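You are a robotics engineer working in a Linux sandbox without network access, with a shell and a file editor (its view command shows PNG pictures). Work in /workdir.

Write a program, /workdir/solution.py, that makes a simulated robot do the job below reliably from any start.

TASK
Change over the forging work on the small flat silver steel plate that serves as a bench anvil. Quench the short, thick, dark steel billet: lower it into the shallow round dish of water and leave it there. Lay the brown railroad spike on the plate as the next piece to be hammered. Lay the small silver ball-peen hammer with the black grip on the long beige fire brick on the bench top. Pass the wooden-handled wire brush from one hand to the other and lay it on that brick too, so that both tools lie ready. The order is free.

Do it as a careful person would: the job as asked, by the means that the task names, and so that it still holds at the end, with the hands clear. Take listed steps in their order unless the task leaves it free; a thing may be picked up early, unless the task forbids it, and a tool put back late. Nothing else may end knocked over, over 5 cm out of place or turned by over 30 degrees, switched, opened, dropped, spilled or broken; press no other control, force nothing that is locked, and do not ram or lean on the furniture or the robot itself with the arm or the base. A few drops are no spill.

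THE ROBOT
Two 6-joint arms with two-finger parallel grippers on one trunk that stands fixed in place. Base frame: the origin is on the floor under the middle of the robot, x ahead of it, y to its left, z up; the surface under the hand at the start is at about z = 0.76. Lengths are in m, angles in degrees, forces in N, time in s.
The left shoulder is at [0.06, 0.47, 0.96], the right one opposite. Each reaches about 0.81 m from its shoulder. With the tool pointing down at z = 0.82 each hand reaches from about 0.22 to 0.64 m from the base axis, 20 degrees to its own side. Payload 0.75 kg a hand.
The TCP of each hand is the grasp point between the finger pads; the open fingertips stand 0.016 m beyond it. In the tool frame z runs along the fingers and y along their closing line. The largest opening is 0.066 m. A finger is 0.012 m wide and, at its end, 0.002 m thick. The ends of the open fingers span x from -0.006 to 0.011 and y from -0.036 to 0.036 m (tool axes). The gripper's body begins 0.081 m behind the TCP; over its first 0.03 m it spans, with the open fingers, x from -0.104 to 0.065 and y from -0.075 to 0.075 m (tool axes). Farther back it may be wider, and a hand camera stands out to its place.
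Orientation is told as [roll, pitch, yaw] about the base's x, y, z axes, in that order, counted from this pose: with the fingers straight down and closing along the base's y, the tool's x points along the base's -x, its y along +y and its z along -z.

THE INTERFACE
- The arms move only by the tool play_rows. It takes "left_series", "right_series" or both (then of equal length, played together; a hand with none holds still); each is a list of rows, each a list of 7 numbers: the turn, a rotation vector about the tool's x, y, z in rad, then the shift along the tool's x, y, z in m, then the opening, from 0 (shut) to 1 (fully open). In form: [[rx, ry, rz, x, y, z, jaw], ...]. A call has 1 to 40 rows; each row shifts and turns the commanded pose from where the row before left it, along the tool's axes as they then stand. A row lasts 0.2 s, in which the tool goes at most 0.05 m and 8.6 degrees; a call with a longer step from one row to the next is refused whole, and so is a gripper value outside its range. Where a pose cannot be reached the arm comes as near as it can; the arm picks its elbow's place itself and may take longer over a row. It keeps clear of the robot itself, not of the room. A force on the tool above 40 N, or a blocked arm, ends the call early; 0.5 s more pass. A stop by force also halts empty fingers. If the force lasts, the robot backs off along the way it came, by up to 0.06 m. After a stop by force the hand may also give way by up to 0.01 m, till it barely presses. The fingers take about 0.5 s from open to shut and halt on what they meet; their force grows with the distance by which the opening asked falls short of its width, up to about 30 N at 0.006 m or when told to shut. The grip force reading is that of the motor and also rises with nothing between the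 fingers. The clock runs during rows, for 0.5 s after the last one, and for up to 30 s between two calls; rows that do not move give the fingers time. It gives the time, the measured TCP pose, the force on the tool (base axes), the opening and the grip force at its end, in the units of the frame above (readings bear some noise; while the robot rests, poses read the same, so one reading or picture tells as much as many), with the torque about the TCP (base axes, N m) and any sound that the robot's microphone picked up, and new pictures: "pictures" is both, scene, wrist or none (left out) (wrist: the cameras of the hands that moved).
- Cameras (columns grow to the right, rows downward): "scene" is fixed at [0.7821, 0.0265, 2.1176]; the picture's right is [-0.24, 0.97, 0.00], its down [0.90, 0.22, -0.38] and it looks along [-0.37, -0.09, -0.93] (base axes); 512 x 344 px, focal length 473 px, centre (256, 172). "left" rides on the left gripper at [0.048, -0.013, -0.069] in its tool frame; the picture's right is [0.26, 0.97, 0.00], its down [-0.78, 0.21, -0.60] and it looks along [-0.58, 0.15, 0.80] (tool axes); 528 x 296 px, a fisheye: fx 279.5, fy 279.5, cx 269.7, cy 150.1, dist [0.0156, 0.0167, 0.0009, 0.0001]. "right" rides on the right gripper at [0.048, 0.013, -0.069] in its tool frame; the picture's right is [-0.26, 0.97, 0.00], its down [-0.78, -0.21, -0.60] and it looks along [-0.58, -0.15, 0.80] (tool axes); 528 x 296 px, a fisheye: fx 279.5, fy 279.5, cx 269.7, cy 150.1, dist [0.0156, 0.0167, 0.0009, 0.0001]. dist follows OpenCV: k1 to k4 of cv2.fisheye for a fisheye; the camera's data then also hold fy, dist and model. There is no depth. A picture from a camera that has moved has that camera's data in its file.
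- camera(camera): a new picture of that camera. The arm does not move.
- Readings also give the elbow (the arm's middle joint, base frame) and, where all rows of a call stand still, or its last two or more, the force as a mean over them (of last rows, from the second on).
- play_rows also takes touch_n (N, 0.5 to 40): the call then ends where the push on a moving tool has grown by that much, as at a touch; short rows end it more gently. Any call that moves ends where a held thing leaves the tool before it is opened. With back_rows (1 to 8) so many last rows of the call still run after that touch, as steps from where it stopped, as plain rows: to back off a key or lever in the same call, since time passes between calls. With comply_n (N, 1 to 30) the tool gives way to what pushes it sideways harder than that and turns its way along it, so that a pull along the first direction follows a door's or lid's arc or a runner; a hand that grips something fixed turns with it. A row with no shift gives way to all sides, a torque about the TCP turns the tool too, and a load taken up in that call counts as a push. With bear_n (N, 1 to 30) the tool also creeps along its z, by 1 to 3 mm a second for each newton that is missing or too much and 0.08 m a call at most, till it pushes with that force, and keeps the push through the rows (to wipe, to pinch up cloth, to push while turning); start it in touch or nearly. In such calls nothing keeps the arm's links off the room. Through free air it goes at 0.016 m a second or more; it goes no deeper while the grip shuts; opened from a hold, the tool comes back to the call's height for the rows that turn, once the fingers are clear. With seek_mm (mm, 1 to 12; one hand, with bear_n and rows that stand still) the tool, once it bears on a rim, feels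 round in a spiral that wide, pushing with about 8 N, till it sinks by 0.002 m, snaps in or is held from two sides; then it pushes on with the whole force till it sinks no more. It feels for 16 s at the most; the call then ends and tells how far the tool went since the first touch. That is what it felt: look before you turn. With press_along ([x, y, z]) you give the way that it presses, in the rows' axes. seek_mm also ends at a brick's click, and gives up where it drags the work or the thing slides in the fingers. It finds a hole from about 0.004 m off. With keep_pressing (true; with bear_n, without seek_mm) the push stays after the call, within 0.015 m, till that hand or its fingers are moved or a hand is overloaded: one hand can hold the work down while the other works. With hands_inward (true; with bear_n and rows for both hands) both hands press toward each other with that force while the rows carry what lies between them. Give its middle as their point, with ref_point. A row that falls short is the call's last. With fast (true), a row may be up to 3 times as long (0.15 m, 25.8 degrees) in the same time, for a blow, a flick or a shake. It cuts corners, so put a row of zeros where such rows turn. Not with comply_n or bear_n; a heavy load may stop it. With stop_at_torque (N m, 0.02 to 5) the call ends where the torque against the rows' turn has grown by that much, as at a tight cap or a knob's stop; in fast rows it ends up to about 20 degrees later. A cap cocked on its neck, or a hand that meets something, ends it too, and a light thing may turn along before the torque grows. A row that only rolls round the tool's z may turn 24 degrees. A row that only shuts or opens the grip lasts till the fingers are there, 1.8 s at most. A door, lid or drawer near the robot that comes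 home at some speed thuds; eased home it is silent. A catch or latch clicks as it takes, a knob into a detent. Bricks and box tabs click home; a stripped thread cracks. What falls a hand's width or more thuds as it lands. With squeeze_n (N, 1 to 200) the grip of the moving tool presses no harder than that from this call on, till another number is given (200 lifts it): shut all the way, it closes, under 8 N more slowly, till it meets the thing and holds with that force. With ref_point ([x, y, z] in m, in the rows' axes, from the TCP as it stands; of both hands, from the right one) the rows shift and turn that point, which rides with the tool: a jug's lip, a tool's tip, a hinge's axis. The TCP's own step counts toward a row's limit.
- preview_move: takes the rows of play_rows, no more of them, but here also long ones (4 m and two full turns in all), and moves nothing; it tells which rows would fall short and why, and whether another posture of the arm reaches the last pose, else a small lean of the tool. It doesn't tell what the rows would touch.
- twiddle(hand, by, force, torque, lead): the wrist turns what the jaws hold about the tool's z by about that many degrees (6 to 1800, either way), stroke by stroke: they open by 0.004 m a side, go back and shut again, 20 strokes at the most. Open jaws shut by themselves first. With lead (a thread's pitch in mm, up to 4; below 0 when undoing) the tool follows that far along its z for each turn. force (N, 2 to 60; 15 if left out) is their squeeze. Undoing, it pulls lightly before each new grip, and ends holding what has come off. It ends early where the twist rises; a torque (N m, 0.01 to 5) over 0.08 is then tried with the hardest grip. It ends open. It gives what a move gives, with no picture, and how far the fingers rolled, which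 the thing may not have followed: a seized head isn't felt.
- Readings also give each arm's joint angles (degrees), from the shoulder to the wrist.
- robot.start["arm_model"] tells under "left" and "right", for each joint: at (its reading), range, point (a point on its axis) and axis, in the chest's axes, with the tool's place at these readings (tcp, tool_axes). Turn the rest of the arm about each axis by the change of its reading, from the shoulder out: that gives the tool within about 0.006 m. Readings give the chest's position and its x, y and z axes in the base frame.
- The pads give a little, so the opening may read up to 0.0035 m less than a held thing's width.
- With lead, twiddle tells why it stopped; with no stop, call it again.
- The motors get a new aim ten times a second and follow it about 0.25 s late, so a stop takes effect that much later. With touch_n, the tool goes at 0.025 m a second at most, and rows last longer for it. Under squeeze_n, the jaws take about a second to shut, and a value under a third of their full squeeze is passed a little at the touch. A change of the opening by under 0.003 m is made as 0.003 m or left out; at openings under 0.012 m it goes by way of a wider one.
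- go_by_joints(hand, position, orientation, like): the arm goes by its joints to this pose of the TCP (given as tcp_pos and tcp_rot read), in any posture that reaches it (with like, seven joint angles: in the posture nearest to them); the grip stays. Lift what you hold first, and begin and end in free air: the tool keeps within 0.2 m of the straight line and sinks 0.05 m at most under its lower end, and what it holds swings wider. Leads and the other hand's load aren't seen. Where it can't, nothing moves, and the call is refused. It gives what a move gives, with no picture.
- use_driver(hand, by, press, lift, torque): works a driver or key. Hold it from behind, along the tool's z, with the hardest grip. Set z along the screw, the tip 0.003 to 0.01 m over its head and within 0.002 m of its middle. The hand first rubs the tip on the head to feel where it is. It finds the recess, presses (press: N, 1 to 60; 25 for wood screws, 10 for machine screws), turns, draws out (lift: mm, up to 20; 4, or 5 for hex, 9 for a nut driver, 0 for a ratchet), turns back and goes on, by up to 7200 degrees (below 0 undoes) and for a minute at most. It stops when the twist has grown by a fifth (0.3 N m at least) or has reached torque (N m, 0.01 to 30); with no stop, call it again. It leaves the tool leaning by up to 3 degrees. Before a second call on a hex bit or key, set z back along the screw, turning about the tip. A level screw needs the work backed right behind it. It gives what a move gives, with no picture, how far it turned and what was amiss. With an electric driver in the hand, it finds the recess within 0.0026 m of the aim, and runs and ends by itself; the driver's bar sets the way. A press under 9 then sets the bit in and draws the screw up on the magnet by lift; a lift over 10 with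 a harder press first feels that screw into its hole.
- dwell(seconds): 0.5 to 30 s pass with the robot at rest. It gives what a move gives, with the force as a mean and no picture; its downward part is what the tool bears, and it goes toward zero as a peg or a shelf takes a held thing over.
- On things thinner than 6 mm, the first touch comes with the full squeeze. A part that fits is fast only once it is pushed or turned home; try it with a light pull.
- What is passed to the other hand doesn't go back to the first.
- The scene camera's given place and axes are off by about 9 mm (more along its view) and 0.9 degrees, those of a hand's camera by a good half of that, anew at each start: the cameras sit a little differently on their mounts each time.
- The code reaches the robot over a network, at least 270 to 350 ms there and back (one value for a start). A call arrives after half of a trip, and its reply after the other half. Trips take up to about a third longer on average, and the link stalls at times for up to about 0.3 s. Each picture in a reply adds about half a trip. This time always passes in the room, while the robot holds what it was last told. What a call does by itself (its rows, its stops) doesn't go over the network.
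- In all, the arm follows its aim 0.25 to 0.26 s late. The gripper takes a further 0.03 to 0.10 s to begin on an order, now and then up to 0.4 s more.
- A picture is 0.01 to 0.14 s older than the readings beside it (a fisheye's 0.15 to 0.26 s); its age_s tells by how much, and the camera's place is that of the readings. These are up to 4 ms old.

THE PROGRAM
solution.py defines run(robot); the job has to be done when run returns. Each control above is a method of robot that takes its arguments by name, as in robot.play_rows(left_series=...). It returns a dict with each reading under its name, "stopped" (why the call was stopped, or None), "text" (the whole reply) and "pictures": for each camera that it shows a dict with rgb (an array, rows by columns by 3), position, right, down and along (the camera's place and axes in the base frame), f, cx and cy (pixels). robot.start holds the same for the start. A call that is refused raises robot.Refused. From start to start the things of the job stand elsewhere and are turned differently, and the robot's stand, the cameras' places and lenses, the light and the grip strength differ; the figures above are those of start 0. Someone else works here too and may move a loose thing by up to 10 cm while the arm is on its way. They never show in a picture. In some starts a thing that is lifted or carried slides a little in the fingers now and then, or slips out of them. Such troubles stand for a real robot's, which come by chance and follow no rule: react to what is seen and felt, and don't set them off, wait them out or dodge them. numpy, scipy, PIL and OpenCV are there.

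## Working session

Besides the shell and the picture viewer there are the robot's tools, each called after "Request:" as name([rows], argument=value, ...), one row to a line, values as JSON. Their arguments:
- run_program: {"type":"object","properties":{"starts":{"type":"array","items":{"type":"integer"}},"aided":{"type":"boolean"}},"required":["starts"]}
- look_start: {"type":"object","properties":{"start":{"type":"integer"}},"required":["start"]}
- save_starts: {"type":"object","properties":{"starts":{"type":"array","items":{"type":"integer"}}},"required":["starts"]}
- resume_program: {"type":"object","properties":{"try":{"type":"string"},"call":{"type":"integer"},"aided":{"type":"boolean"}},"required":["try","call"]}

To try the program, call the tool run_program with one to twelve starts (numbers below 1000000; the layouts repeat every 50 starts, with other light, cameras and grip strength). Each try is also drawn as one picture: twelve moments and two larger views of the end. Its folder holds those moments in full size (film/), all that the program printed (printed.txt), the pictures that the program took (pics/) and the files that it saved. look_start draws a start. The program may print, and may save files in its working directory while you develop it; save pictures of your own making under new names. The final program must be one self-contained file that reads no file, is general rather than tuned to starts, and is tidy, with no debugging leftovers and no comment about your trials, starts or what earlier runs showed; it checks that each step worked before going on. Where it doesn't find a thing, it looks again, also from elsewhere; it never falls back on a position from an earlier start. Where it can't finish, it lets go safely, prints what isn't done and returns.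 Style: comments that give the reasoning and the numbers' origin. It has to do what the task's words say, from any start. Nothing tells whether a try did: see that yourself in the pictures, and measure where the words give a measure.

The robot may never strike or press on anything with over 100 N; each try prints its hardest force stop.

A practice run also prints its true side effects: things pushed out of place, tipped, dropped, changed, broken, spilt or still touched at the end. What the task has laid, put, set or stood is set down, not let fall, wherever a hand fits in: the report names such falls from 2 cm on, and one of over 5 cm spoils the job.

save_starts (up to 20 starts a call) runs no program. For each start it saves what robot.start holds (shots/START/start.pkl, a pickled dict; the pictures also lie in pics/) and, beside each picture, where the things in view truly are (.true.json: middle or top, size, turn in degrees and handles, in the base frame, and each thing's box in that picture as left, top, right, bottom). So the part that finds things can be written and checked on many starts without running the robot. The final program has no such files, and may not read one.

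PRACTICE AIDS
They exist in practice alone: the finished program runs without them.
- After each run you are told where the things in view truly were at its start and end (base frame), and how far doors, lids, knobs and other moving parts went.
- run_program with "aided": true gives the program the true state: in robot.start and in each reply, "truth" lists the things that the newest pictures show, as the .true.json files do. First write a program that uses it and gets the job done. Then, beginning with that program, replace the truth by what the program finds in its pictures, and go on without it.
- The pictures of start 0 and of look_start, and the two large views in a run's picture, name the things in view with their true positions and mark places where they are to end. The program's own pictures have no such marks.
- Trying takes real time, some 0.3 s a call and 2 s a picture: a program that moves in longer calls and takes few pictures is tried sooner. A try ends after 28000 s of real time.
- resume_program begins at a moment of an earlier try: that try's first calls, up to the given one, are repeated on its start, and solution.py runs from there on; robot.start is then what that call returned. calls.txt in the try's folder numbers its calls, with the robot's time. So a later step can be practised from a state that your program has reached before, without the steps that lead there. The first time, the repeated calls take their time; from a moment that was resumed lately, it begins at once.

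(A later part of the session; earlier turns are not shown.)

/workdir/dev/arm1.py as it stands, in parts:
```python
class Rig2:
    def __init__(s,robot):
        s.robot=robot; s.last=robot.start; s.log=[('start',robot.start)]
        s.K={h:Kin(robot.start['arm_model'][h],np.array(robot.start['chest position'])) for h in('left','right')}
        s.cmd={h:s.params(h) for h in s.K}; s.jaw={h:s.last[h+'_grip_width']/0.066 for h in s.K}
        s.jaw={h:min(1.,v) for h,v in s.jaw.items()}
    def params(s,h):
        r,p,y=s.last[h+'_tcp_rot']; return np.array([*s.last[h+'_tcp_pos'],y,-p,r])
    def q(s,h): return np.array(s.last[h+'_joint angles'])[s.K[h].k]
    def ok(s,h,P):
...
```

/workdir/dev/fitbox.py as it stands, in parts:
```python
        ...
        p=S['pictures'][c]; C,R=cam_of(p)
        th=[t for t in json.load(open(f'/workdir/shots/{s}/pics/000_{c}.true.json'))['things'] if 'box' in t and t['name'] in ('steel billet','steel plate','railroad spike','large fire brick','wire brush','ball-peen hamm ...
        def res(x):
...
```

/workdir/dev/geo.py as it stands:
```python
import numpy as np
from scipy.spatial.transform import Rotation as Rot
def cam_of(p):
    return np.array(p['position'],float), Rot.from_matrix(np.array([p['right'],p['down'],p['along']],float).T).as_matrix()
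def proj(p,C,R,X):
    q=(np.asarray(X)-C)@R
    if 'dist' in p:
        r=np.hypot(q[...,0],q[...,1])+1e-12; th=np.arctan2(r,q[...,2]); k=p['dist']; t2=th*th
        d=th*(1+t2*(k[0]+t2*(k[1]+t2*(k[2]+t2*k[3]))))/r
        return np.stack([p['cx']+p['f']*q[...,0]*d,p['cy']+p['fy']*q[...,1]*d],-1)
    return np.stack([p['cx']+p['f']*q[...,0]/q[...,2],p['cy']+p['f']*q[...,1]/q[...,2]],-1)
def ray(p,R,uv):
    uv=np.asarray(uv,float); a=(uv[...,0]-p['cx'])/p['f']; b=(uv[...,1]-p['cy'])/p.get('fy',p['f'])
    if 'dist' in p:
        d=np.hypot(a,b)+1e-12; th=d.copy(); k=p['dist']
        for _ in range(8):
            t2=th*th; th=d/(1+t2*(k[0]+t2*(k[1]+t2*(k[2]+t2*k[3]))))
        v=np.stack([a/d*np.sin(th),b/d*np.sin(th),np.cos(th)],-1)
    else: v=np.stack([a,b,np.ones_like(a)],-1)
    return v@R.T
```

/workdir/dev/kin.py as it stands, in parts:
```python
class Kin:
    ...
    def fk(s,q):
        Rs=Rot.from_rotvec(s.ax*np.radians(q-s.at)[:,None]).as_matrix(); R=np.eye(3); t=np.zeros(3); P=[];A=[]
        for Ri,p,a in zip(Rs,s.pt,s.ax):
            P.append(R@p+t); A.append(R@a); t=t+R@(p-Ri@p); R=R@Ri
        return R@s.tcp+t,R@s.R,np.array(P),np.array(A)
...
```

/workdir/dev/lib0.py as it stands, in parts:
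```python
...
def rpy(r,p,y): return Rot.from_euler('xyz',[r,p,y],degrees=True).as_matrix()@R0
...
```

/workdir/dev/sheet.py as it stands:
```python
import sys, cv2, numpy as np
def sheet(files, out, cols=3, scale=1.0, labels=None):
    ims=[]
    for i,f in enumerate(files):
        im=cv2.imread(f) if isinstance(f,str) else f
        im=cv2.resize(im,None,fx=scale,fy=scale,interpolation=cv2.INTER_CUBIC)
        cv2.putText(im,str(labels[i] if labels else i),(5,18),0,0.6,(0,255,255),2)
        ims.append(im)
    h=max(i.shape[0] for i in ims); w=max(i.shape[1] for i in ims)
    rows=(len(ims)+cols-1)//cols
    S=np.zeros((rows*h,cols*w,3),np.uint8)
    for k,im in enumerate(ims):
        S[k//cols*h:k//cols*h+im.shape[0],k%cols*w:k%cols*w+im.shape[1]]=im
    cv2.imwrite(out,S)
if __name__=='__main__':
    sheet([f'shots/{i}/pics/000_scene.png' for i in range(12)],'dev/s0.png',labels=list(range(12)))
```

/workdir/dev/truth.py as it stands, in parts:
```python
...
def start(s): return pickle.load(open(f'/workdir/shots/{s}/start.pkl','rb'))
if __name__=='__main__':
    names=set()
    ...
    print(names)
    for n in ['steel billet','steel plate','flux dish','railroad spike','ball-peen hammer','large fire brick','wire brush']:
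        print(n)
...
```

View /workdir/dev/a.png

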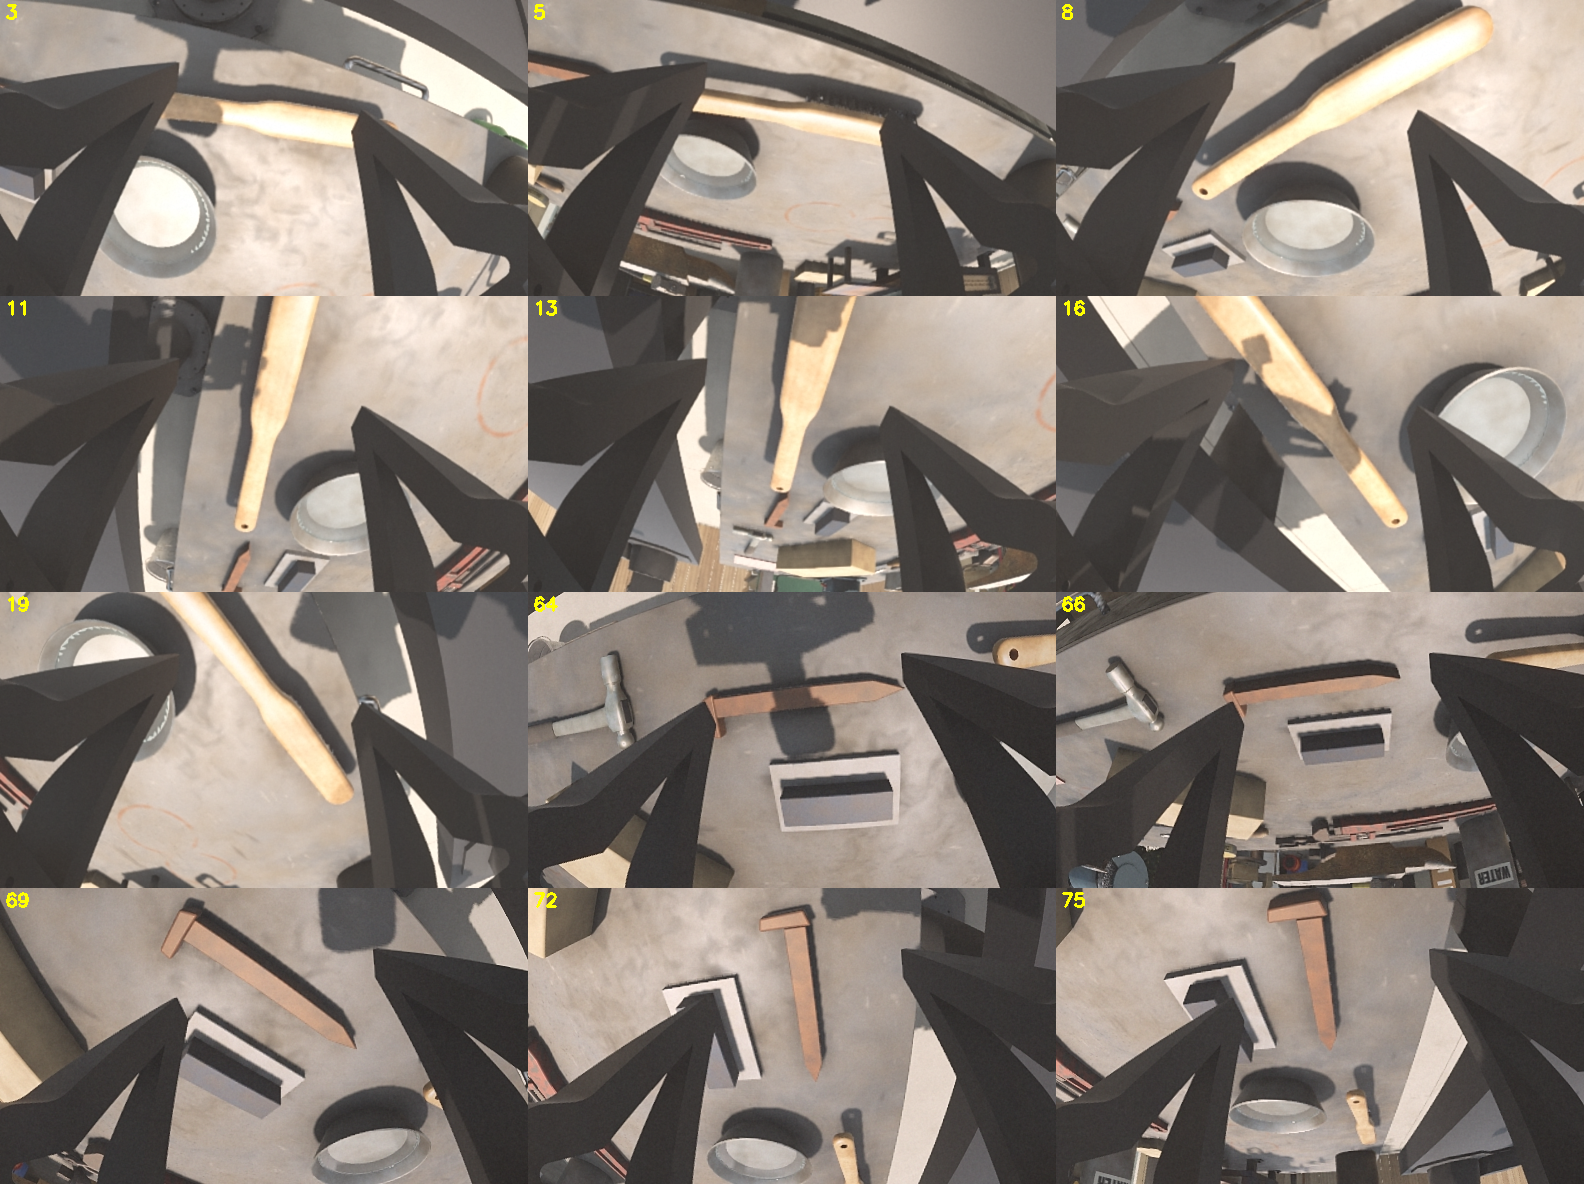

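```bash
cd /workdir; cat > dev/show.py <<'E'
import sys,pickle,cv2; sys.path.insert(0,'/workdir/dev')
from sheet import sheet
L=pickle.load(open(sys.argv[1]+'/log.pkl','rb'))
ims=[];lab=[]
for a in sys.argv[4:]:
    i=int(a.rstrip('lrs')); P=L[i][1]['pictures']
    for c,p in P.items():
        if a[-1].isdigit() or c[0]==a[-1]: ims.append(p['rgb'][...,::-1].copy()); lab.append(f'{i}{c[0]}')
sheet(ims,'/workdir/dev/a.png',cols=int(sys.argv[2]),scale=float(sys.argv[3]),labels=lab)
E
python3 dev/show.py runs/004_start0 3 1 84 89 92 98 104 115 22 27 1s 142l 143l 145l
```

```text
(no output)
```

View /workdir/dev/a.png

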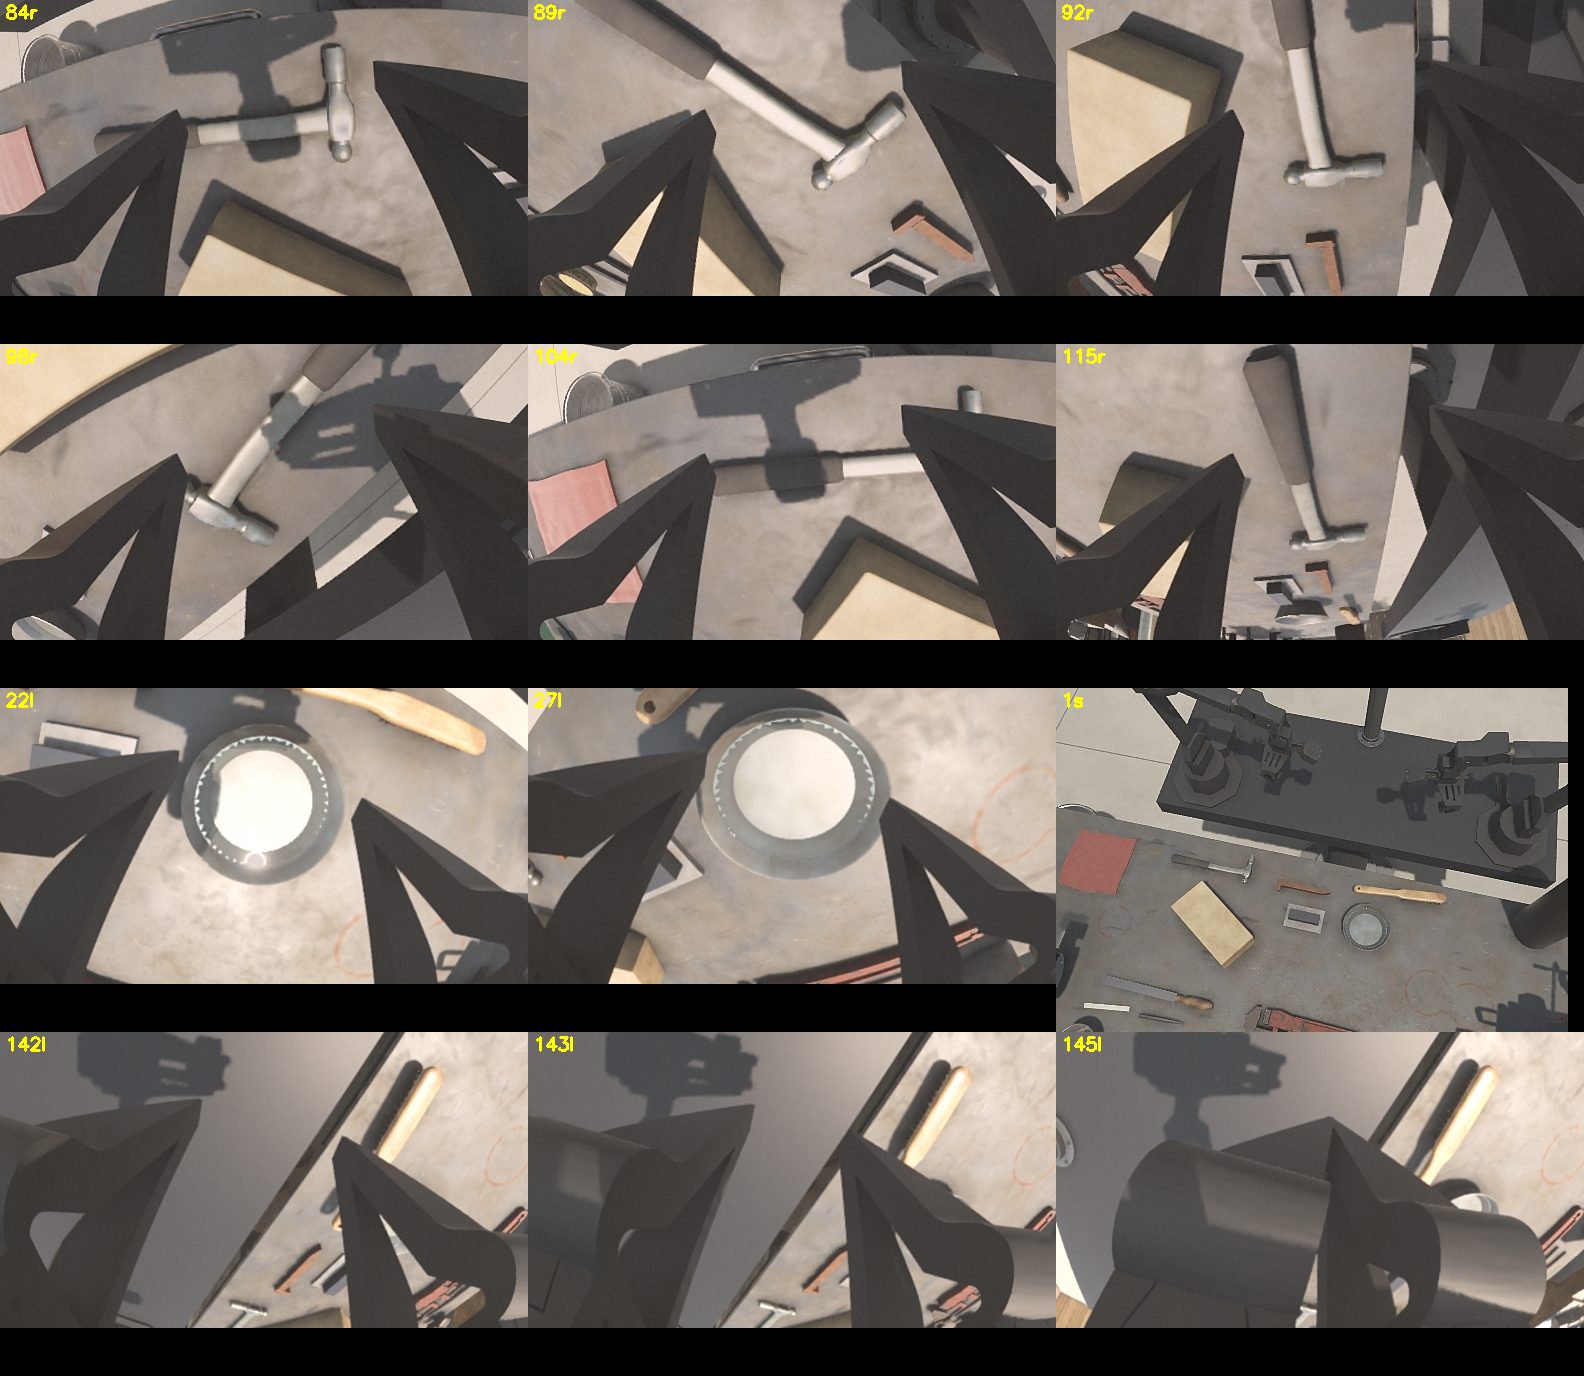

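```bash
cd /workdir; cat > dev/efit.py <<'E'
import sys; sys.path.insert(0,'/workdir/dev')
from geo import *; from lib0 import rpy,tool
import cv2, pickle, itertools
from scipy.optimize import least_squares
from scipy.ndimage import map_coordinates
np.set_printoptions(precision=1,suppress=True,linewidth=200)
def Rz(a): return Rot.from_euler('z',a,degrees=True).as_matrix()
def prism(poly,z0,z1,C,step=0.004):
    "visible edge samples of an upright prism (poly ccw) for a camera at C (object frame)"
    poly=np.array(poly,float); X=[];T=[]; n=len(poly)
    def seg(a,b):
        a=np.array(a);b=np.array(b); L=np.linalg.norm(b-a); k=max(1,int(round(L/step)))
        for t in (np.arange(k)+.5)/k: X.append(a+(b-a)*t); T.append((b-a)/L)
    vis=[np.dot([ (poly[(i+1)%n]-poly[i])[1], -(poly[(i+1)%n]-poly[i])[0] ],C[:2]-poly[i])>0 for i in range(n)]
    for i in range(n):
        a,b=poly[i],poly[(i+1)%n]; seg([*a,z1],[*b,z1])
        if z1>z0 and vis[i]!=vis[i-1]: seg([*a,z0],[*a,z1])
    return np.array(X),np.array(T)
def rect(l,w): return [(-l/2,-w/2),(l/2,-w/2),(l/2,w/2),(-l/2,w/2)]
def circ(r,n=48): return [(r*np.cos(a),r*np.sin(a)) for a in np.arange(n)*2*np.pi/n]
PARTS={'large fire brick':[(rect(.228,.114),0,.064)],'steel plate':[(rect(.11,.07),.008,.008)],'steel billet':[(rect(.09,.028),.008,.030)],
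 'flux dish':[(circ(.067),.040,.040),(circ(.0475),.004,.004)]}
def samples(T,C,names=None):
    X=[];D=[];N=[]
    for t in T:
        if t['name'] in PARTS and (names is None or t['name'] in names):
            R=Rz(t['yaw']); o=np.array([*t['centre'][:2],0.76])
            for poly,z0,z1 in PARTS[t['name']]:
                x,d=prism(poly,z0,z1,(C-o)@R); X.append(x@R.T+o); D.append(d@R.T); N+= [t['name']]*len(x)
    return np.vstack(X),np.vstack(D),np.array(N)
def grads(rgb,s=0.9):
    I=cv2.GaussianBlur(np.sqrt(rgb.astype(np.float32)/255),(0,0),s)
    return cv2.Sobel(I,-1,1,0,scale=1/8),cv2.Sobel(I,-1,0,1,scale=1/8)
def samp(I,uv):
    s=uv.shape[:-1]; u=uv.reshape(-1,2).astype(np.float32); n=len(u); pad=(-n)%1024
    u=np.vstack([u,np.zeros((pad,2),np.float32)]).reshape(-1,1024,2)
    o=cv2.remap(I,u,None,cv2.INTER_LINEAR); return o.reshape(-1,*I.shape[2:])[:n].reshape(*s,*I.shape[2:])
def edge(G,uv,n):
    gx=samp(G[0],uv); gy=samp(G[1],uv)
    a=((gx*n[...,:1]+gy*n[...,1:])**2).sum(-1); b=((gy*n[...,:1]-gx*n[...,1:])**2).sum(-1)
    return a,b
def pn(p,C,R,X,D):
    uv=proj(p,C,R,X); t=proj(p,C,R,X+D*1e-3)-uv; t/=np.linalg.norm(t,axis=-1,keepdims=True)+1e-9
    return uv,np.stack([t[...,1],-t[...,0]],-1)
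def fingermask(L,c):
    S=np.array([r['pictures'][c]['rgb'].mean(-1) for t,r in L if c in (r.get('pictures') or {}) and r[c+'_grip_width']>0.064])
    m=(np.percentile(S,75,axis=0)<0.55*np.median(np.percentile(S,75,axis=0)[:, 230:330])).astype(np.uint8)
    return 1-cv2.dilate(m,np.ones((9,9),np.uint8))
def fitcam(p,tcp,T,mask,x0=None):
    C0,R0=cam_of(p); X,D,N=samples(T,C0)
    def pose(x):
        dR=Rot.from_rotvec(x[:3],degrees=True).as_matrix(); return tcp+dR@(C0-tcp)+x[3:]/1000,dR@R0
    M=mask.astype(np.float32).copy(); M[:3]=M[-3:]=0; M[:,:3]=M[:,-3:]=0
    uv,_=pn(p,C0,R0,X,D); k=(uv[:,0]>-40)&(uv[:,0]<570)&(uv[:,1]>-40)&(uv[:,1]<336); X,D,N=X[k],D[k],N[k]
    if len(X)<30: return None
    rng=np.random.default_rng(0)
    def score(xs,G):
        U=[];Nn=[]
        for x in xs: u,n=pn(p,*pose(x),X[::2],D[::2]); U.append(u);Nn.append(n)
        U=np.array(U);a,b=edge(G,U,np.array(Nn)); return ((a/(a+3*b+G[2])-0.2)*samp(M,U)).sum(1)
    mu=np.zeros(6) if x0 is None else x0; sd=np.array([3,3,3,4,4,4.])
    xs=mu+sd*rng.normal(size=(1500,6))
    for s in (3,2.5,2,1.5,1):
        G=(*grads(p['rgb'],s),(0.02/s)**2); sc=score(xs,G); top=xs[np.argsort(-sc)[:25]]
        xs=np.vstack([top,np.repeat(top,16,0)+sd*s/12*rng.normal(size=(400,6))])
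    x=top[0]; G=grads(p['rgb'])
    for Ls in (4,3,2,2):
        uv,n=pn(p,*pose(x),X,D); d=np.arange(-Ls,Ls+.1,.25); U=uv[:,None]+n[:,None]*d[:,None]
        a,b=edge(G,U,n[:,None]); e=np.sqrt(np.maximum(a-b,0)); j=e.argmax(1); i=np.arange(len(j))
        w=(j>0)*(j<len(d)-1)*np.minimum(e[i,j]/0.015,1)*(samp(M,U).min(1)>.99); tg=U[i,j]
        r=least_squares(lambda x:np.r_[((proj(p,*pose(x),X)-tg)*n).sum(1)*w,x[3:]/20],x,loss='cauchy',f_scale=0.6); x=r.x
    res=r.fun[:-3]; good=(w>0.5)&(np.abs(res)<1); vis=samp(M,uv)>.99
    sdv=np.sqrt(np.diag(np.linalg.inv(r.jac.T@r.jac+1e-6*np.eye(6))))
    return dict(x=x,C=pose(x)[0],R=pose(x)[1],good=good.sum(),vis=vis.sum(),sd=sdv,uv=uv,ok=good,names=sorted(set(N[good])))
if __name__=='__main__':
    d=sys.argv[1]; L=pickle.load(open(d+'/log.pkl','rb')); T=L[0][1]['truth']
    masks={c:fingermask(L,c) for c in('left','right')}; out={}
    for i,(tag,r) in enumerate(L):
        for c,p in (r.get('pictures') or {}).items():
            if c=='scene' or r[c+'_grip_width']<0.064 or tag=='park': continue
            f=fitcam(p,np.array(r[c+'_tcp_pos']),T,masks[c])
            if f is None: continue
            out[i,c]=f; Rt=rpy(*r[c+'_tcp_rot'])
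            if f['sd'][:3].max()<0.6 and f['good']>0.6*f['vis']:
                print(i,c[0],np.array(r[c+'_joint angles'])[[0,1,3,4,5,6]].round().astype(int),'rot',f['x'][:3],'tool',f['x'][:3]@Rt,'pos',f['x'][3:],'tool',f['x'][3:]@Rt,f['good'],f['vis'],f['sd'].max().round(1))
    pickle.dump(out,open(d+'/cams.pkl','wb'))
E
time python3 dev/efit.py runs/004_start0
```

```text
0 r [50  5 83  0 92 50] rot [-3.6 -1.4  5.2] tool [ 3.7 -1.4 -5.1] pos [10.9 -0.2 -1. ] tool [-10.9  -0.2   0.9] 288 362 1.2
0 l [52 20 77  0 84 52] rot [0.4 3.9 2.7] tool [-0.4  3.9 -2.7] pos [15.7  8.   4.8] tool [-15.7   8.   -4.8] 223 285 1.7
13 l [ 30  -7 138  28  41 -81] rot [0.6 3.7 1.3] tool [ 3.   0.6 -2.5] pos [1.2 6.2 7.7] tool [ 3.   1.3 -9.4] 299 463 2.3
16 l [ 43   8 115   0  56 -92] rot [ 7.8  4.  -2.1] tool [8.3 2.6 2.1] pos [ 7.4  4.4 33.7] tool [  8.2   2.9 -33.7] 102 165 3.4
22 l [ 44  47  42  14 105  46] rot [0.9 2.3 2.2] tool [-0.1  2.3 -2.4] pos [ 8.6  8.5 -1.3] tool [-8.5  8.5 -1.7] 201 260 1.6
24 l [ 65  21  93 -16  61  72] rot [-1.   4.   2.8] tool [ 0.3  4.  -3. ] pos [13.2  8.6  6.2] tool [-14.3   8.6  -2.5] 172 256 1.0
27 l [48 26 87  0 67  3] rot [-0.3  4.1  2.7] tool [ 3.1  2.7 -2.8] pos [9.6 5.1 1.2] tool [-3.2 10.4 -1.2] 159 245 0.8
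30 l [ 42  23  88   0  70 -48] rot [0.8 1.6 2.7] tool [ 1.7  0.8 -2.7] pos [ 2.4  1.4 -0.3] tool [1.4 2.4 0.3] 237 346 1.3
32 l [ 31  16 106  24  48 -74] rot [0.6 3.  1.3] tool [ 2.4  0.6 -2.3] pos [ 2.7 -1.3  0.9] tool [-1.5  2.7 -0.4] 348 547 0.5
35 l [ 40  33  75   0  72 -95] rot [1.2 1.  2.4] tool [ 1.6  0.2 -2.4] pos [-0.8  0.3  0.6] tool [-0.4 -0.8 -0.6] 212 306 0.7
41 l [ 48  37  71  16  57 -49] rot [1.4 2.1 1.8] tool [ 1.3  1.5 -2.4] pos [0.6 1.  4.4] tool [-0.6  0.7 -4.5] 318 364 0.7
45 r [ 45  55  27  15 111  49] rot [-2.  -1.3  4.8] tool [ 3.5 -1.3 -3.9] pos [ 4.1 -2.9 -7.3] tool [-6.3 -2.9  5.5] 206 277 0.7
47 r [ 65  25  87 -16  64  72] rot [-3.5 -0.8  6.1] tool [ 1.8 -0.9 -6.8] pos [13.2  0.5  3.8] tool [-13.7   0.5  -0.2] 235 290 0.7
50 r [49 29 81  0 68  4] rot [-2.9 -1.8  6.9] tool [ 3.2  0.8 -6.9] pos [ 7.1  2.8 -2.2] tool [-6.9 -3.1  2.3] 257 333 0.6
53 r [ 43  26  83   0  72 -46] rot [-2.9 -1.   6.9] tool [ 1.1  3.  -6.8] pos [ 4.7  5.6 -2.3] tool [-5.6 -4.7  2.2] 226 357 0.8
55 r [ 33  19 103  22  49 -70] rot [-3.2 -2.   7.4] tool [-0.7  3.1 -7.7] pos [-1.   9.  -2.7] tool [-7.5  0.9  5.7] 245 375 0.6
58 r [ 42  36  69   0  74 -93] rot [-4.  -0.5  6.5] tool [-2.5  3.1 -6.5] pos [-0.3  8.3 -2.3] tool [-6.1 -5.6  2.4] 170 249 0.9
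61 r [53 46 49  0 85 98] rot [-2.7 -2.5  6. ] tool [ 0.1 -3.7 -6. ] pos [ 0.7 -7.1 -1.4] tool [-5.5 -4.5  1.3] 232 256 0.8
64 r [50 35 69 15 90 48] rot [-1.  -2.1  6.7] tool [ 3.3 -2.3 -5.8] pos [ 4.2 -5.9 -7.6] tool [-6.7 -5.8  5.7] 173 185 1.0
66 r [ 75  16 102 -17  59  84] rot [-2.8 -2.5  6.7] tool [ 0.9 -2.5 -7.2] pos [10.6  0.2  3.3] tool [-11.1   0.2  -0.3] 221 263 1.0
78 r [ 47  23  93   0  63 -88] rot [-3.7 -1.8  6.8] tool [-1.4  3.8 -6.8] pos [-2.5  8.  -2.1] tool [-7.4 -3.9  2.1] 112 122 0.9
81 r [ 60  31  77   0  71 104] rot [-2.  -3.4  6.8] tool [-0.9 -3.8 -6.8] pos [ 1.1 -6.8 -2.3] tool [-5.6 -4.1  2.3] 176 240 0.8
86 r [ 63 -25 148 -18  50  74] rot [-3.  -1.6  7.1] tool [ 0.9 -1.5 -7.7] pos [12.8 -2.1  6. ] tool [-13.9  -2.1  -2.3] 190 202 1.7
89 r [ 28 -12 141   0  50 -17] rot [-1.   0.4  9.4] tool [ 0.3  1.  -9.4] pos [16.  -8.8 -6.4] tool [ -4.9 -17.6   6.5] 133 206 2.6
92 r [ 16 -14 136   0  58 -75] rot [-3.6  0.6  7.2] tool [-0.7  3.5 -7.3] pos [4.  3.5 0.4] tool [-3.5 -4.  -0.3] 183 203 0.9
95 r [  -7   -9  141   26   54 -114] rot [-2.5  0.2  8. ] tool [-3.   2.5 -7.5] pos [-2.4  6.5 -0.2] tool [-6.   2.3  2.5] 264 401 1.6
101 r [ 41  -3 128   0  55  85] rot [-2.5 -0.2  7. ] tool [ 1.7 -1.7 -7. ] pos [ 4.8 -4.2  3.4] tool [-6.4  0.5 -3.4] 124 135 1.7
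106 r [ 36 -46 160 -10  54  41] rot [-4.4 -0.8  6.3] tool [ 2.5 -0.7 -7.3] pos [13.  -5.7  3. ] tool [-13.4  -5.7   0.6] 167 177 1.7
115 r [ -29   -3  135   21   60 -132] rot [-2.5  1.1  7.1] tool [-3.6  2.4 -6.3] pos [-10.4   4.9   5.4] tool [-6.5 10.4 -3.4] 255 380 2.9
118 r [  -2   -3  132    1   50 -138] rot [-2.7  2.   7.9] tool [-3.3  0.4 -7.9] pos [-1.2  8.6 -4.7] tool [-7.  -5.1  4.8] 115 179 5.1
124 r [ 20  32  54   8 114  22] rot [-2.3 -0.3  5.2] tool [ 4.  -0.3 -4. ] pos [ 3.2 -2.9 -3.5] tool [-4.2 -2.9  2.1] 247 305 1.6
126 r [ 39 -11 121 -10  59  43] rot [-4.2 -1.3  6.4] tool [ 2.5 -1.3 -7.3] pos [10.3 -3.9  1.1] tool [-10.3  -3.9   1.4] 310 341 1.1
128 r [ 15   4 103   1  72 -30] rot [-3.6  0.3  6.7] tool [ 2.2  2.8 -6.7] pos [ 7.   0.4 -0.3] tool [-5.2 -4.7  0.3] 173 199 1.2
130 r [  4  10  89   1  81 -86] rot [-4.   1.   6.1] tool [-1.1  4.  -6.1] pos [2.  5.6 0.6] tool [-5.6 -2.  -0.5] 313 443 0.7
132 r [ -12   16   95   21   74 -109] rot [-3.3  0.3  7.1] tool [-2.8  3.3 -6.5] pos [-1.   7.9 -1.4] tool [-6.9  1.   4.1] 359 505 0.5
134 r [   7   28   69    1   83 -128] rot [-4.3  0.7  6.2] tool [-3.6  2.5 -6.2] pos [-1.8  8.1  0.8] tool [-7.  -4.4 -0.7] 269 339 0.7
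136 r [31 21 78  0 82 75] rot [-3.1 -0.5  6.1] tool [ 1.9 -2.7 -6. ] pos [ 3.  -7.5  0.7] tool [-7.3 -3.3 -0.7] 159 164 1.4
real	0m21.959s
user	0m21.569s
sys	0m0.741s
```

```bash
cd /workdir; cat > dev/errmodel.py <<'E'
from efit import *; from lib0 import Kin
d=sys.argv[1]; L=pickle.load(open(d+'/log.pkl','rb')); F=pickle.load(open(d+'/cams.pkl','rb')); S=L[0][1]
for h in ('left','right'):
    K=Kin(S['arm_model'][h],np.array(S['chest position'])); D=[]
    for (i,c),f in F.items():
        if c==h and i>0 and f['sd'][:3].max()<0.6 and f['good']>0.63*f['vis']:
            r=L[i][1]; q=np.array(r[h+'_joint angles'])[K.k]; p,R,P,A=K.fk(q); D.append((i,f,p,R,P,A))
    def res(x,mode):
        o=[]
        for i,f,p,R,P,A in D:
            rot=x[:6]@A+R@x[6:9]; pos=R@x[9:12]+x[12:15]
            if mode==1: pos=pos+np.radians(x[:6])@np.cross(A,p-P)*1000
            if mode==2: pos=pos+np.radians(x[15:21])@np.cross(A,p-P)*1000
            o.append(np.r_[(f['x'][:3]-rot)*3,f['x'][3:]-pos])
        return np.r_[np.ravel(o),x*0.03]
    for mode in (0,1,2):
        r=least_squares(res,np.zeros(21),args=(mode,),loss='soft_l1'); e=r.fun[:-21].reshape(-1,6)/[3,3,3,1,1,1]
        print(h,mode,'dq',r.x[:6],'mrot',r.x[6:9],'mpos',r.x[9:12],'c',r.x[12:15],r.x[15:],'med res',np.median(np.abs(e),0).round(2).tolist())
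E
cd dev; python3 errmodel.py ../runs/004_start0
```

```text
left 0 dq [ 1.5 -0.5 -0.5  0.9  1.9  1.9] mrot [ 0.7  1.3 -1.9] mpos [-7.9 -0.7  5.6] c [3.3 9.5 6.6] [0. 0. 0. 0. 0. 0.] med res [0.17, 0.37, 0.18, 0.9, 1.14, 0.86]
left 1 dq [ 0.6  0.6 -0.6  0.7  1.   1.4] mrot [ 0.8  1.  -1.4] mpos [-8.  -1.8  4.2] c [ 9.6 13.7  7.1] [0. 0. 0. 0. 0. 0.] med res [0.21, 0.53, 0.16, 0.7, 0.99, 1.26]
left 2 dq [ 1.5 -0.5 -0.5  0.9  1.9  1.9] mrot [ 0.7  1.3 -1.9] mpos [-7.7  0.6  6.4] c [ 8.7 11.1 17.9] [ 1.5  0.6  1.  -2.2 -1.1 -0. ] med res [0.17, 0.37, 0.18, 0.72, 1.44, 1.96]
right 0 dq [ 1.3  0.1  0.1 -3.6  1.  -2.1] mrot [-0.3  0.3 -2.1] mpos [-6.7 -2.7  9.6] c [ 0.8 -0.6  8.3] [0. 0. 0. 0. 0. 0.] med res [0.17, 0.27, 0.14, 1.15, 1.94, 2.03]
right 1 dq [ 1.2  0.5 -0.6 -3.6  1.2 -2.1] mrot [-0.3  0.3 -2.1] mpos [-6.2 -3.6  3.2] c [0.4 2.9 3.1] [0. 0. 0. 0. 0. 0.] med res [0.15, 0.25, 0.17, 0.86, 0.58, 0.85]
right 2 dq [ 1.3  0.1  0.1 -3.6  1.  -2.1] mrot [-0.3  0.3 -2.1] mpos [-6.2 -3.7  2.7] c [0.4 3.1 2.2] [ 1.4  0.5 -0.6 -4.1  1.2  0. ] med res [0.17, 0.27, 0.14, 0.89, 0.51, 0.86]
```

```bash
cd /workdir/dev; cat > ortho.py <<'E'
from efit import *; from lib0 import Kin
from sheet import sheet
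d='../runs/004_start0'; L=pickle.load(open(d+'/log.pkl','rb')); F=pickle.load(open(d+'/cams.pkl','rb')); S=L[0][1]; T={t['name']:t for t in S['truth']}
CAM={}
for h in ('left','right'):
    K=Kin(S['arm_model'][h],np.array(S['chest position'])); D=[]
    def kin(i):
        return K.fk(np.array(L[i][1][h+'_joint angles'])[K.k])
    for (i,c),f in F.items():
        if c==h and i>0 and f['sd'][:3].max()<0.6 and f['good']>0.63*f['vis'] and i not in(16,89): D.append((f,kin(i)))
    def pred(x,k):
        p,R,P,A=k; return np.r_[x[:6]@A+R@x[6:9],R@x[9:12]+x[12:15]+np.radians(x[:6])@np.cross(A,p-P)*1000]
    r=least_squares(lambda x:np.r_[np.ravel([(f['x']-pred(x,k))*[3,3,3,1,1,1] for f,k in D]),x*.05],np.zeros(15),loss='soft_l1')
    for i,(tag,rr) in enumerate(L):
        p=(rr.get('pictures') or {}).get(h)
        if p is None: continue
        x=pred(r.x,kin(i)); f=F.get((i,h))
        if f is not None and np.abs((f['x']-x)*[3,3,3,1,1,1]).max()<4: x=f['x']
        C0,R0=cam_of(p); tcp=np.array(rr[h+'_tcp_pos']); dR=Rot.from_rotvec(x[:3],degrees=True).as_matrix()
        CAM[i,h]=(tcp+dR@(C0-tcp)+x[3:]/1000,dR@R0)
def ortho(i,h,name,z,hl,hw,s=0.0002,grid=True):
    p=L[i][1]['pictures'][h]; t=T[name]; u,v=np.meshgrid(np.arange(-hl,hl,s),np.arange(hw,-hw,-s))
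    X=np.stack([u,v,0*u+z],-1)@Rz(t['yaw']).T+[*t['centre'][:2],0.76]
    im=cv2.remap(p['rgb'][...,::-1].copy(),proj(p,*CAM[i,h],X).astype(np.float32),None,cv2.INTER_CUBIC)
    if grid:
        for a in np.arange(-0.2,0.2,0.01):
            for b in np.arange(-0.1,0.1,0.01):
                k=abs(round(a*100))%5==0 and abs(round(b*100))%5==0
                cv2.circle(im,(int(round((a+hl)/s)),int(round((hw-b)/s))),3 if k else 1,(0,0,255) if k else (255,0,0),-1)
    return im
if __name__=='__main__':
    ims=[ortho(64,'right','railroad spike',.016,.15,.03),ortho(69,'right','railroad spike',.016,.15,.03),ortho(8,'left','wire brush',.037,.15,.025),ortho(5,'left','wire brush',.037,.15,.04),ortho(89,'right','ball-peen hammer',.011,.15,.055),ortho(115,'right','ball-peen hammer',.011,.15,.035)]
    cv2.imwrite('a.png',np.vstack(ims))
E
python3 ortho.py
```

```text
(no output)
```

View /workdir/dev/a.png

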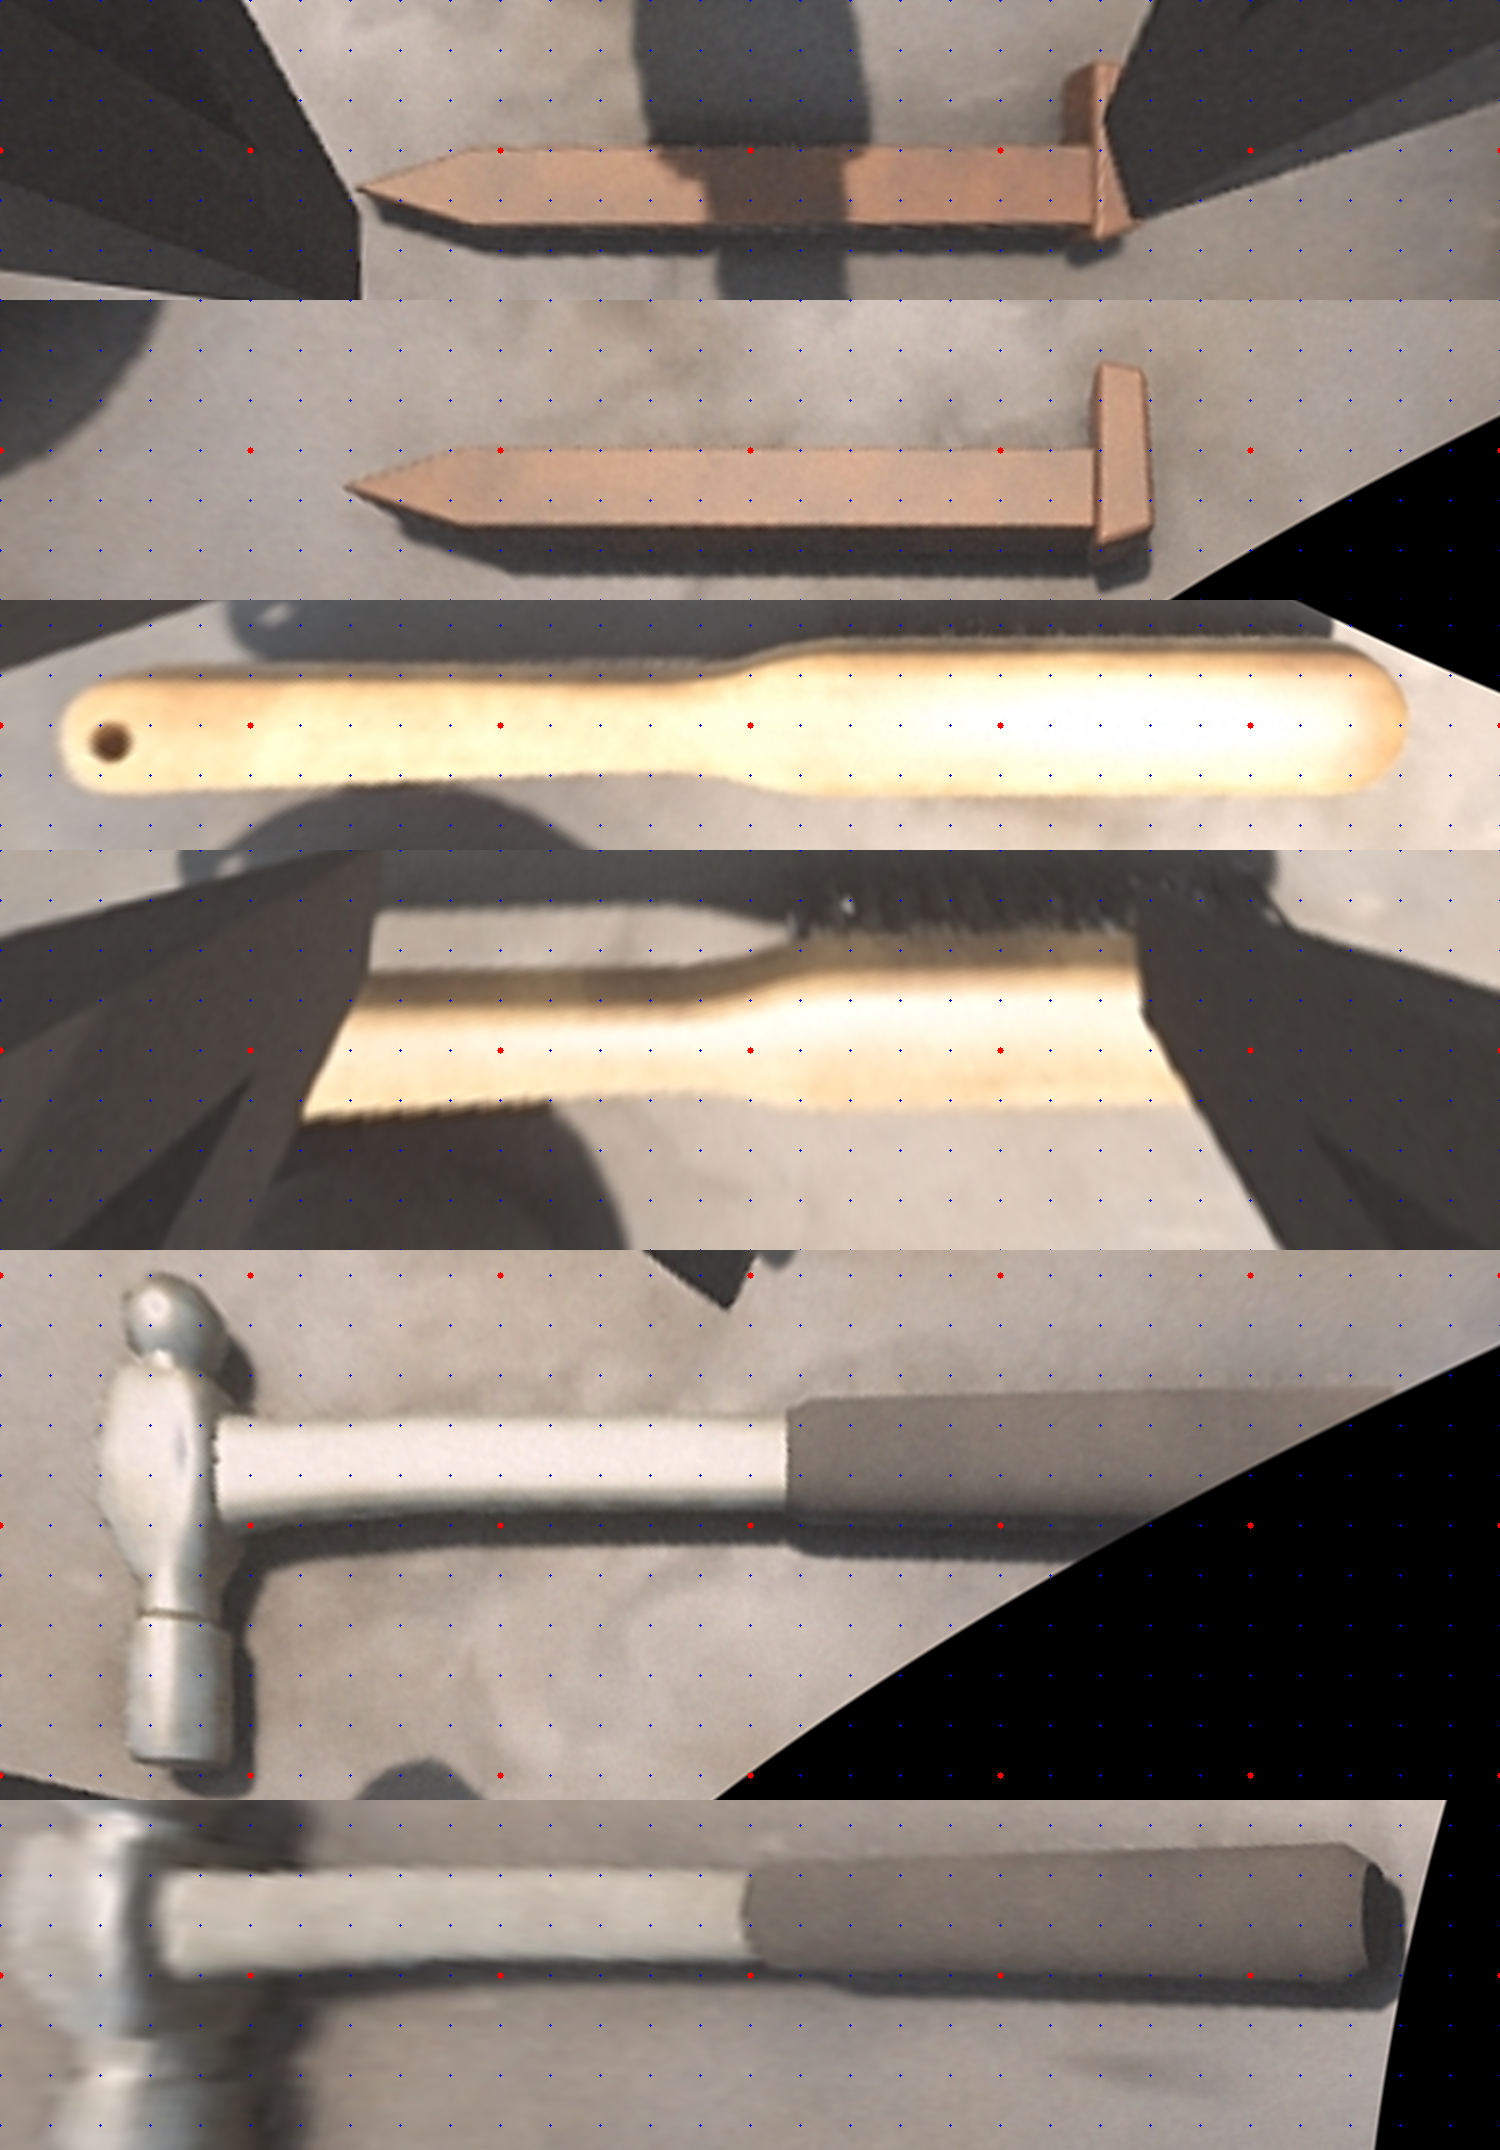

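```bash
cd /workdir/dev; cat > fing.py <<'E'
from efit import *; from truth import *
from sheet import sheet
A=[]
for s in range(40):
    S=start(s)
    l=S['pictures']['left']['rgb'].astype(float).mean(-1); r=S['pictures']['right']['rgb'].astype(float).mean(-1)
    M=np.float32([[-1,0,2*269.7],[0,1,0]]); r=cv2.warpAffine(r,M,(528,296),borderMode=cv2.BORDER_REPLICATE)
    A+=[l,r]
    if s<4: print([(c,S['pictures'][c]['f'],S['pictures'][c]['cx'],S['pictures'][c]['cy'],S['pictures'][c]['dist'].tolist(),np.round((S['pictures'][c]['position']-S[c+'_tcp_pos'])@rpy(*S[c+'_tcp_rot'])*1000,1).tolist()) for c in('left','right')])
S=start(0)
for c in('left','right'): print(np.round(rpy(*S[c+'_tcp_rot']).T@cam_of(S['pictures'][c])[1],4).T.tolist())
med=np.median(A,0); L=pickle.load(open('../runs/004_start0/log.pkl','rb'))
mx=np.median([r['pictures']['left']['rgb'].mean(-1) for t,r in L if 'left' in (r.get('pictures') or {}) and r['left_grip_width']>0.064],0)
ims=[]
for im in (med,mx):
    im=cv2.cvtColor((255*(im/255)**.6).astype(np.uint8),cv2.COLOR_GRAY2BGR); im=cv2.resize(im,None,fx=2.5,fy=2.5,interpolation=cv2.INTER_CUBIC)
    p=S['pictures']['left']; Rt=rpy(*S['left_tcp_rot'])
    for X in itertools.product([-.006,.006,.011],[-.036,-.033,.033,.036],[.016]):
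        uv=proj(p,*cam_of(p),Rt@X+S['left_tcp_pos']); cv2.circle(im,tuple(((uv+.5)*2.5).astype(int).tolist()),2,(0,0,255),-1)
    for u in range(0,528,20):
        for v in range(0,296,20): cv2.circle(im,(int((u+.5)*2.5),int((v+.5)*2.5)),2 if u%100==0 and v%100==0 else 1,(255,0,0),-1)
    ims.append(im)
cv2.imwrite('a.png',np.vstack(ims))
E
python3 fing.py
```

```text
[('left', 279.5, 269.7, 150.1, [0.0156, 0.0167, 0.0009, 0.0001], [46.1, -13.0, -70.0]), ('right', 279.5, 269.7, 150.1, [0.0156, 0.0167, 0.0009, 0.0001], [47.5, 12.5, -68.8])]
[('left', 279.5, 269.7, 150.1, [0.0156, 0.0167, 0.0009, 0.0001], [50.1, -11.6, -68.0]), ('right', 279.5, 269.7, 150.1, [0.0156, 0.0167, 0.0009, 0.0001], [47.9, 13.2, -68.6])]
[('left', 279.5, 269.7, 150.1, [0.0156, 0.0167, 0.0009, 0.0001], [49.4, -13.1, -70.3]), ('right', 279.5, 269.7, 150.1, [0.0156, 0.0167, 0.0009, 0.0001], [48.3, 12.6, -68.4])]
[('left', 279.5, 269.7, 150.1, [0.0156, 0.0167, 0.0009, 0.0001], [50.1, -13.0, -69.8]), ('right', 279.5, 269.7, 150.1, [0.0156, 0.0167, 0.0009, 0.0001], [48.1, 12.4, -68.5])]
[[0.2563, 0.9666, 0.0009], [-0.7751, 0.2061, -0.5973], [-0.5775, 0.1524, 0.802]]
[[-0.2568, 0.9665, 0.0003], [-0.7749, -0.2057, -0.5977], [-0.5776, -0.1537, 0.8017]]
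```

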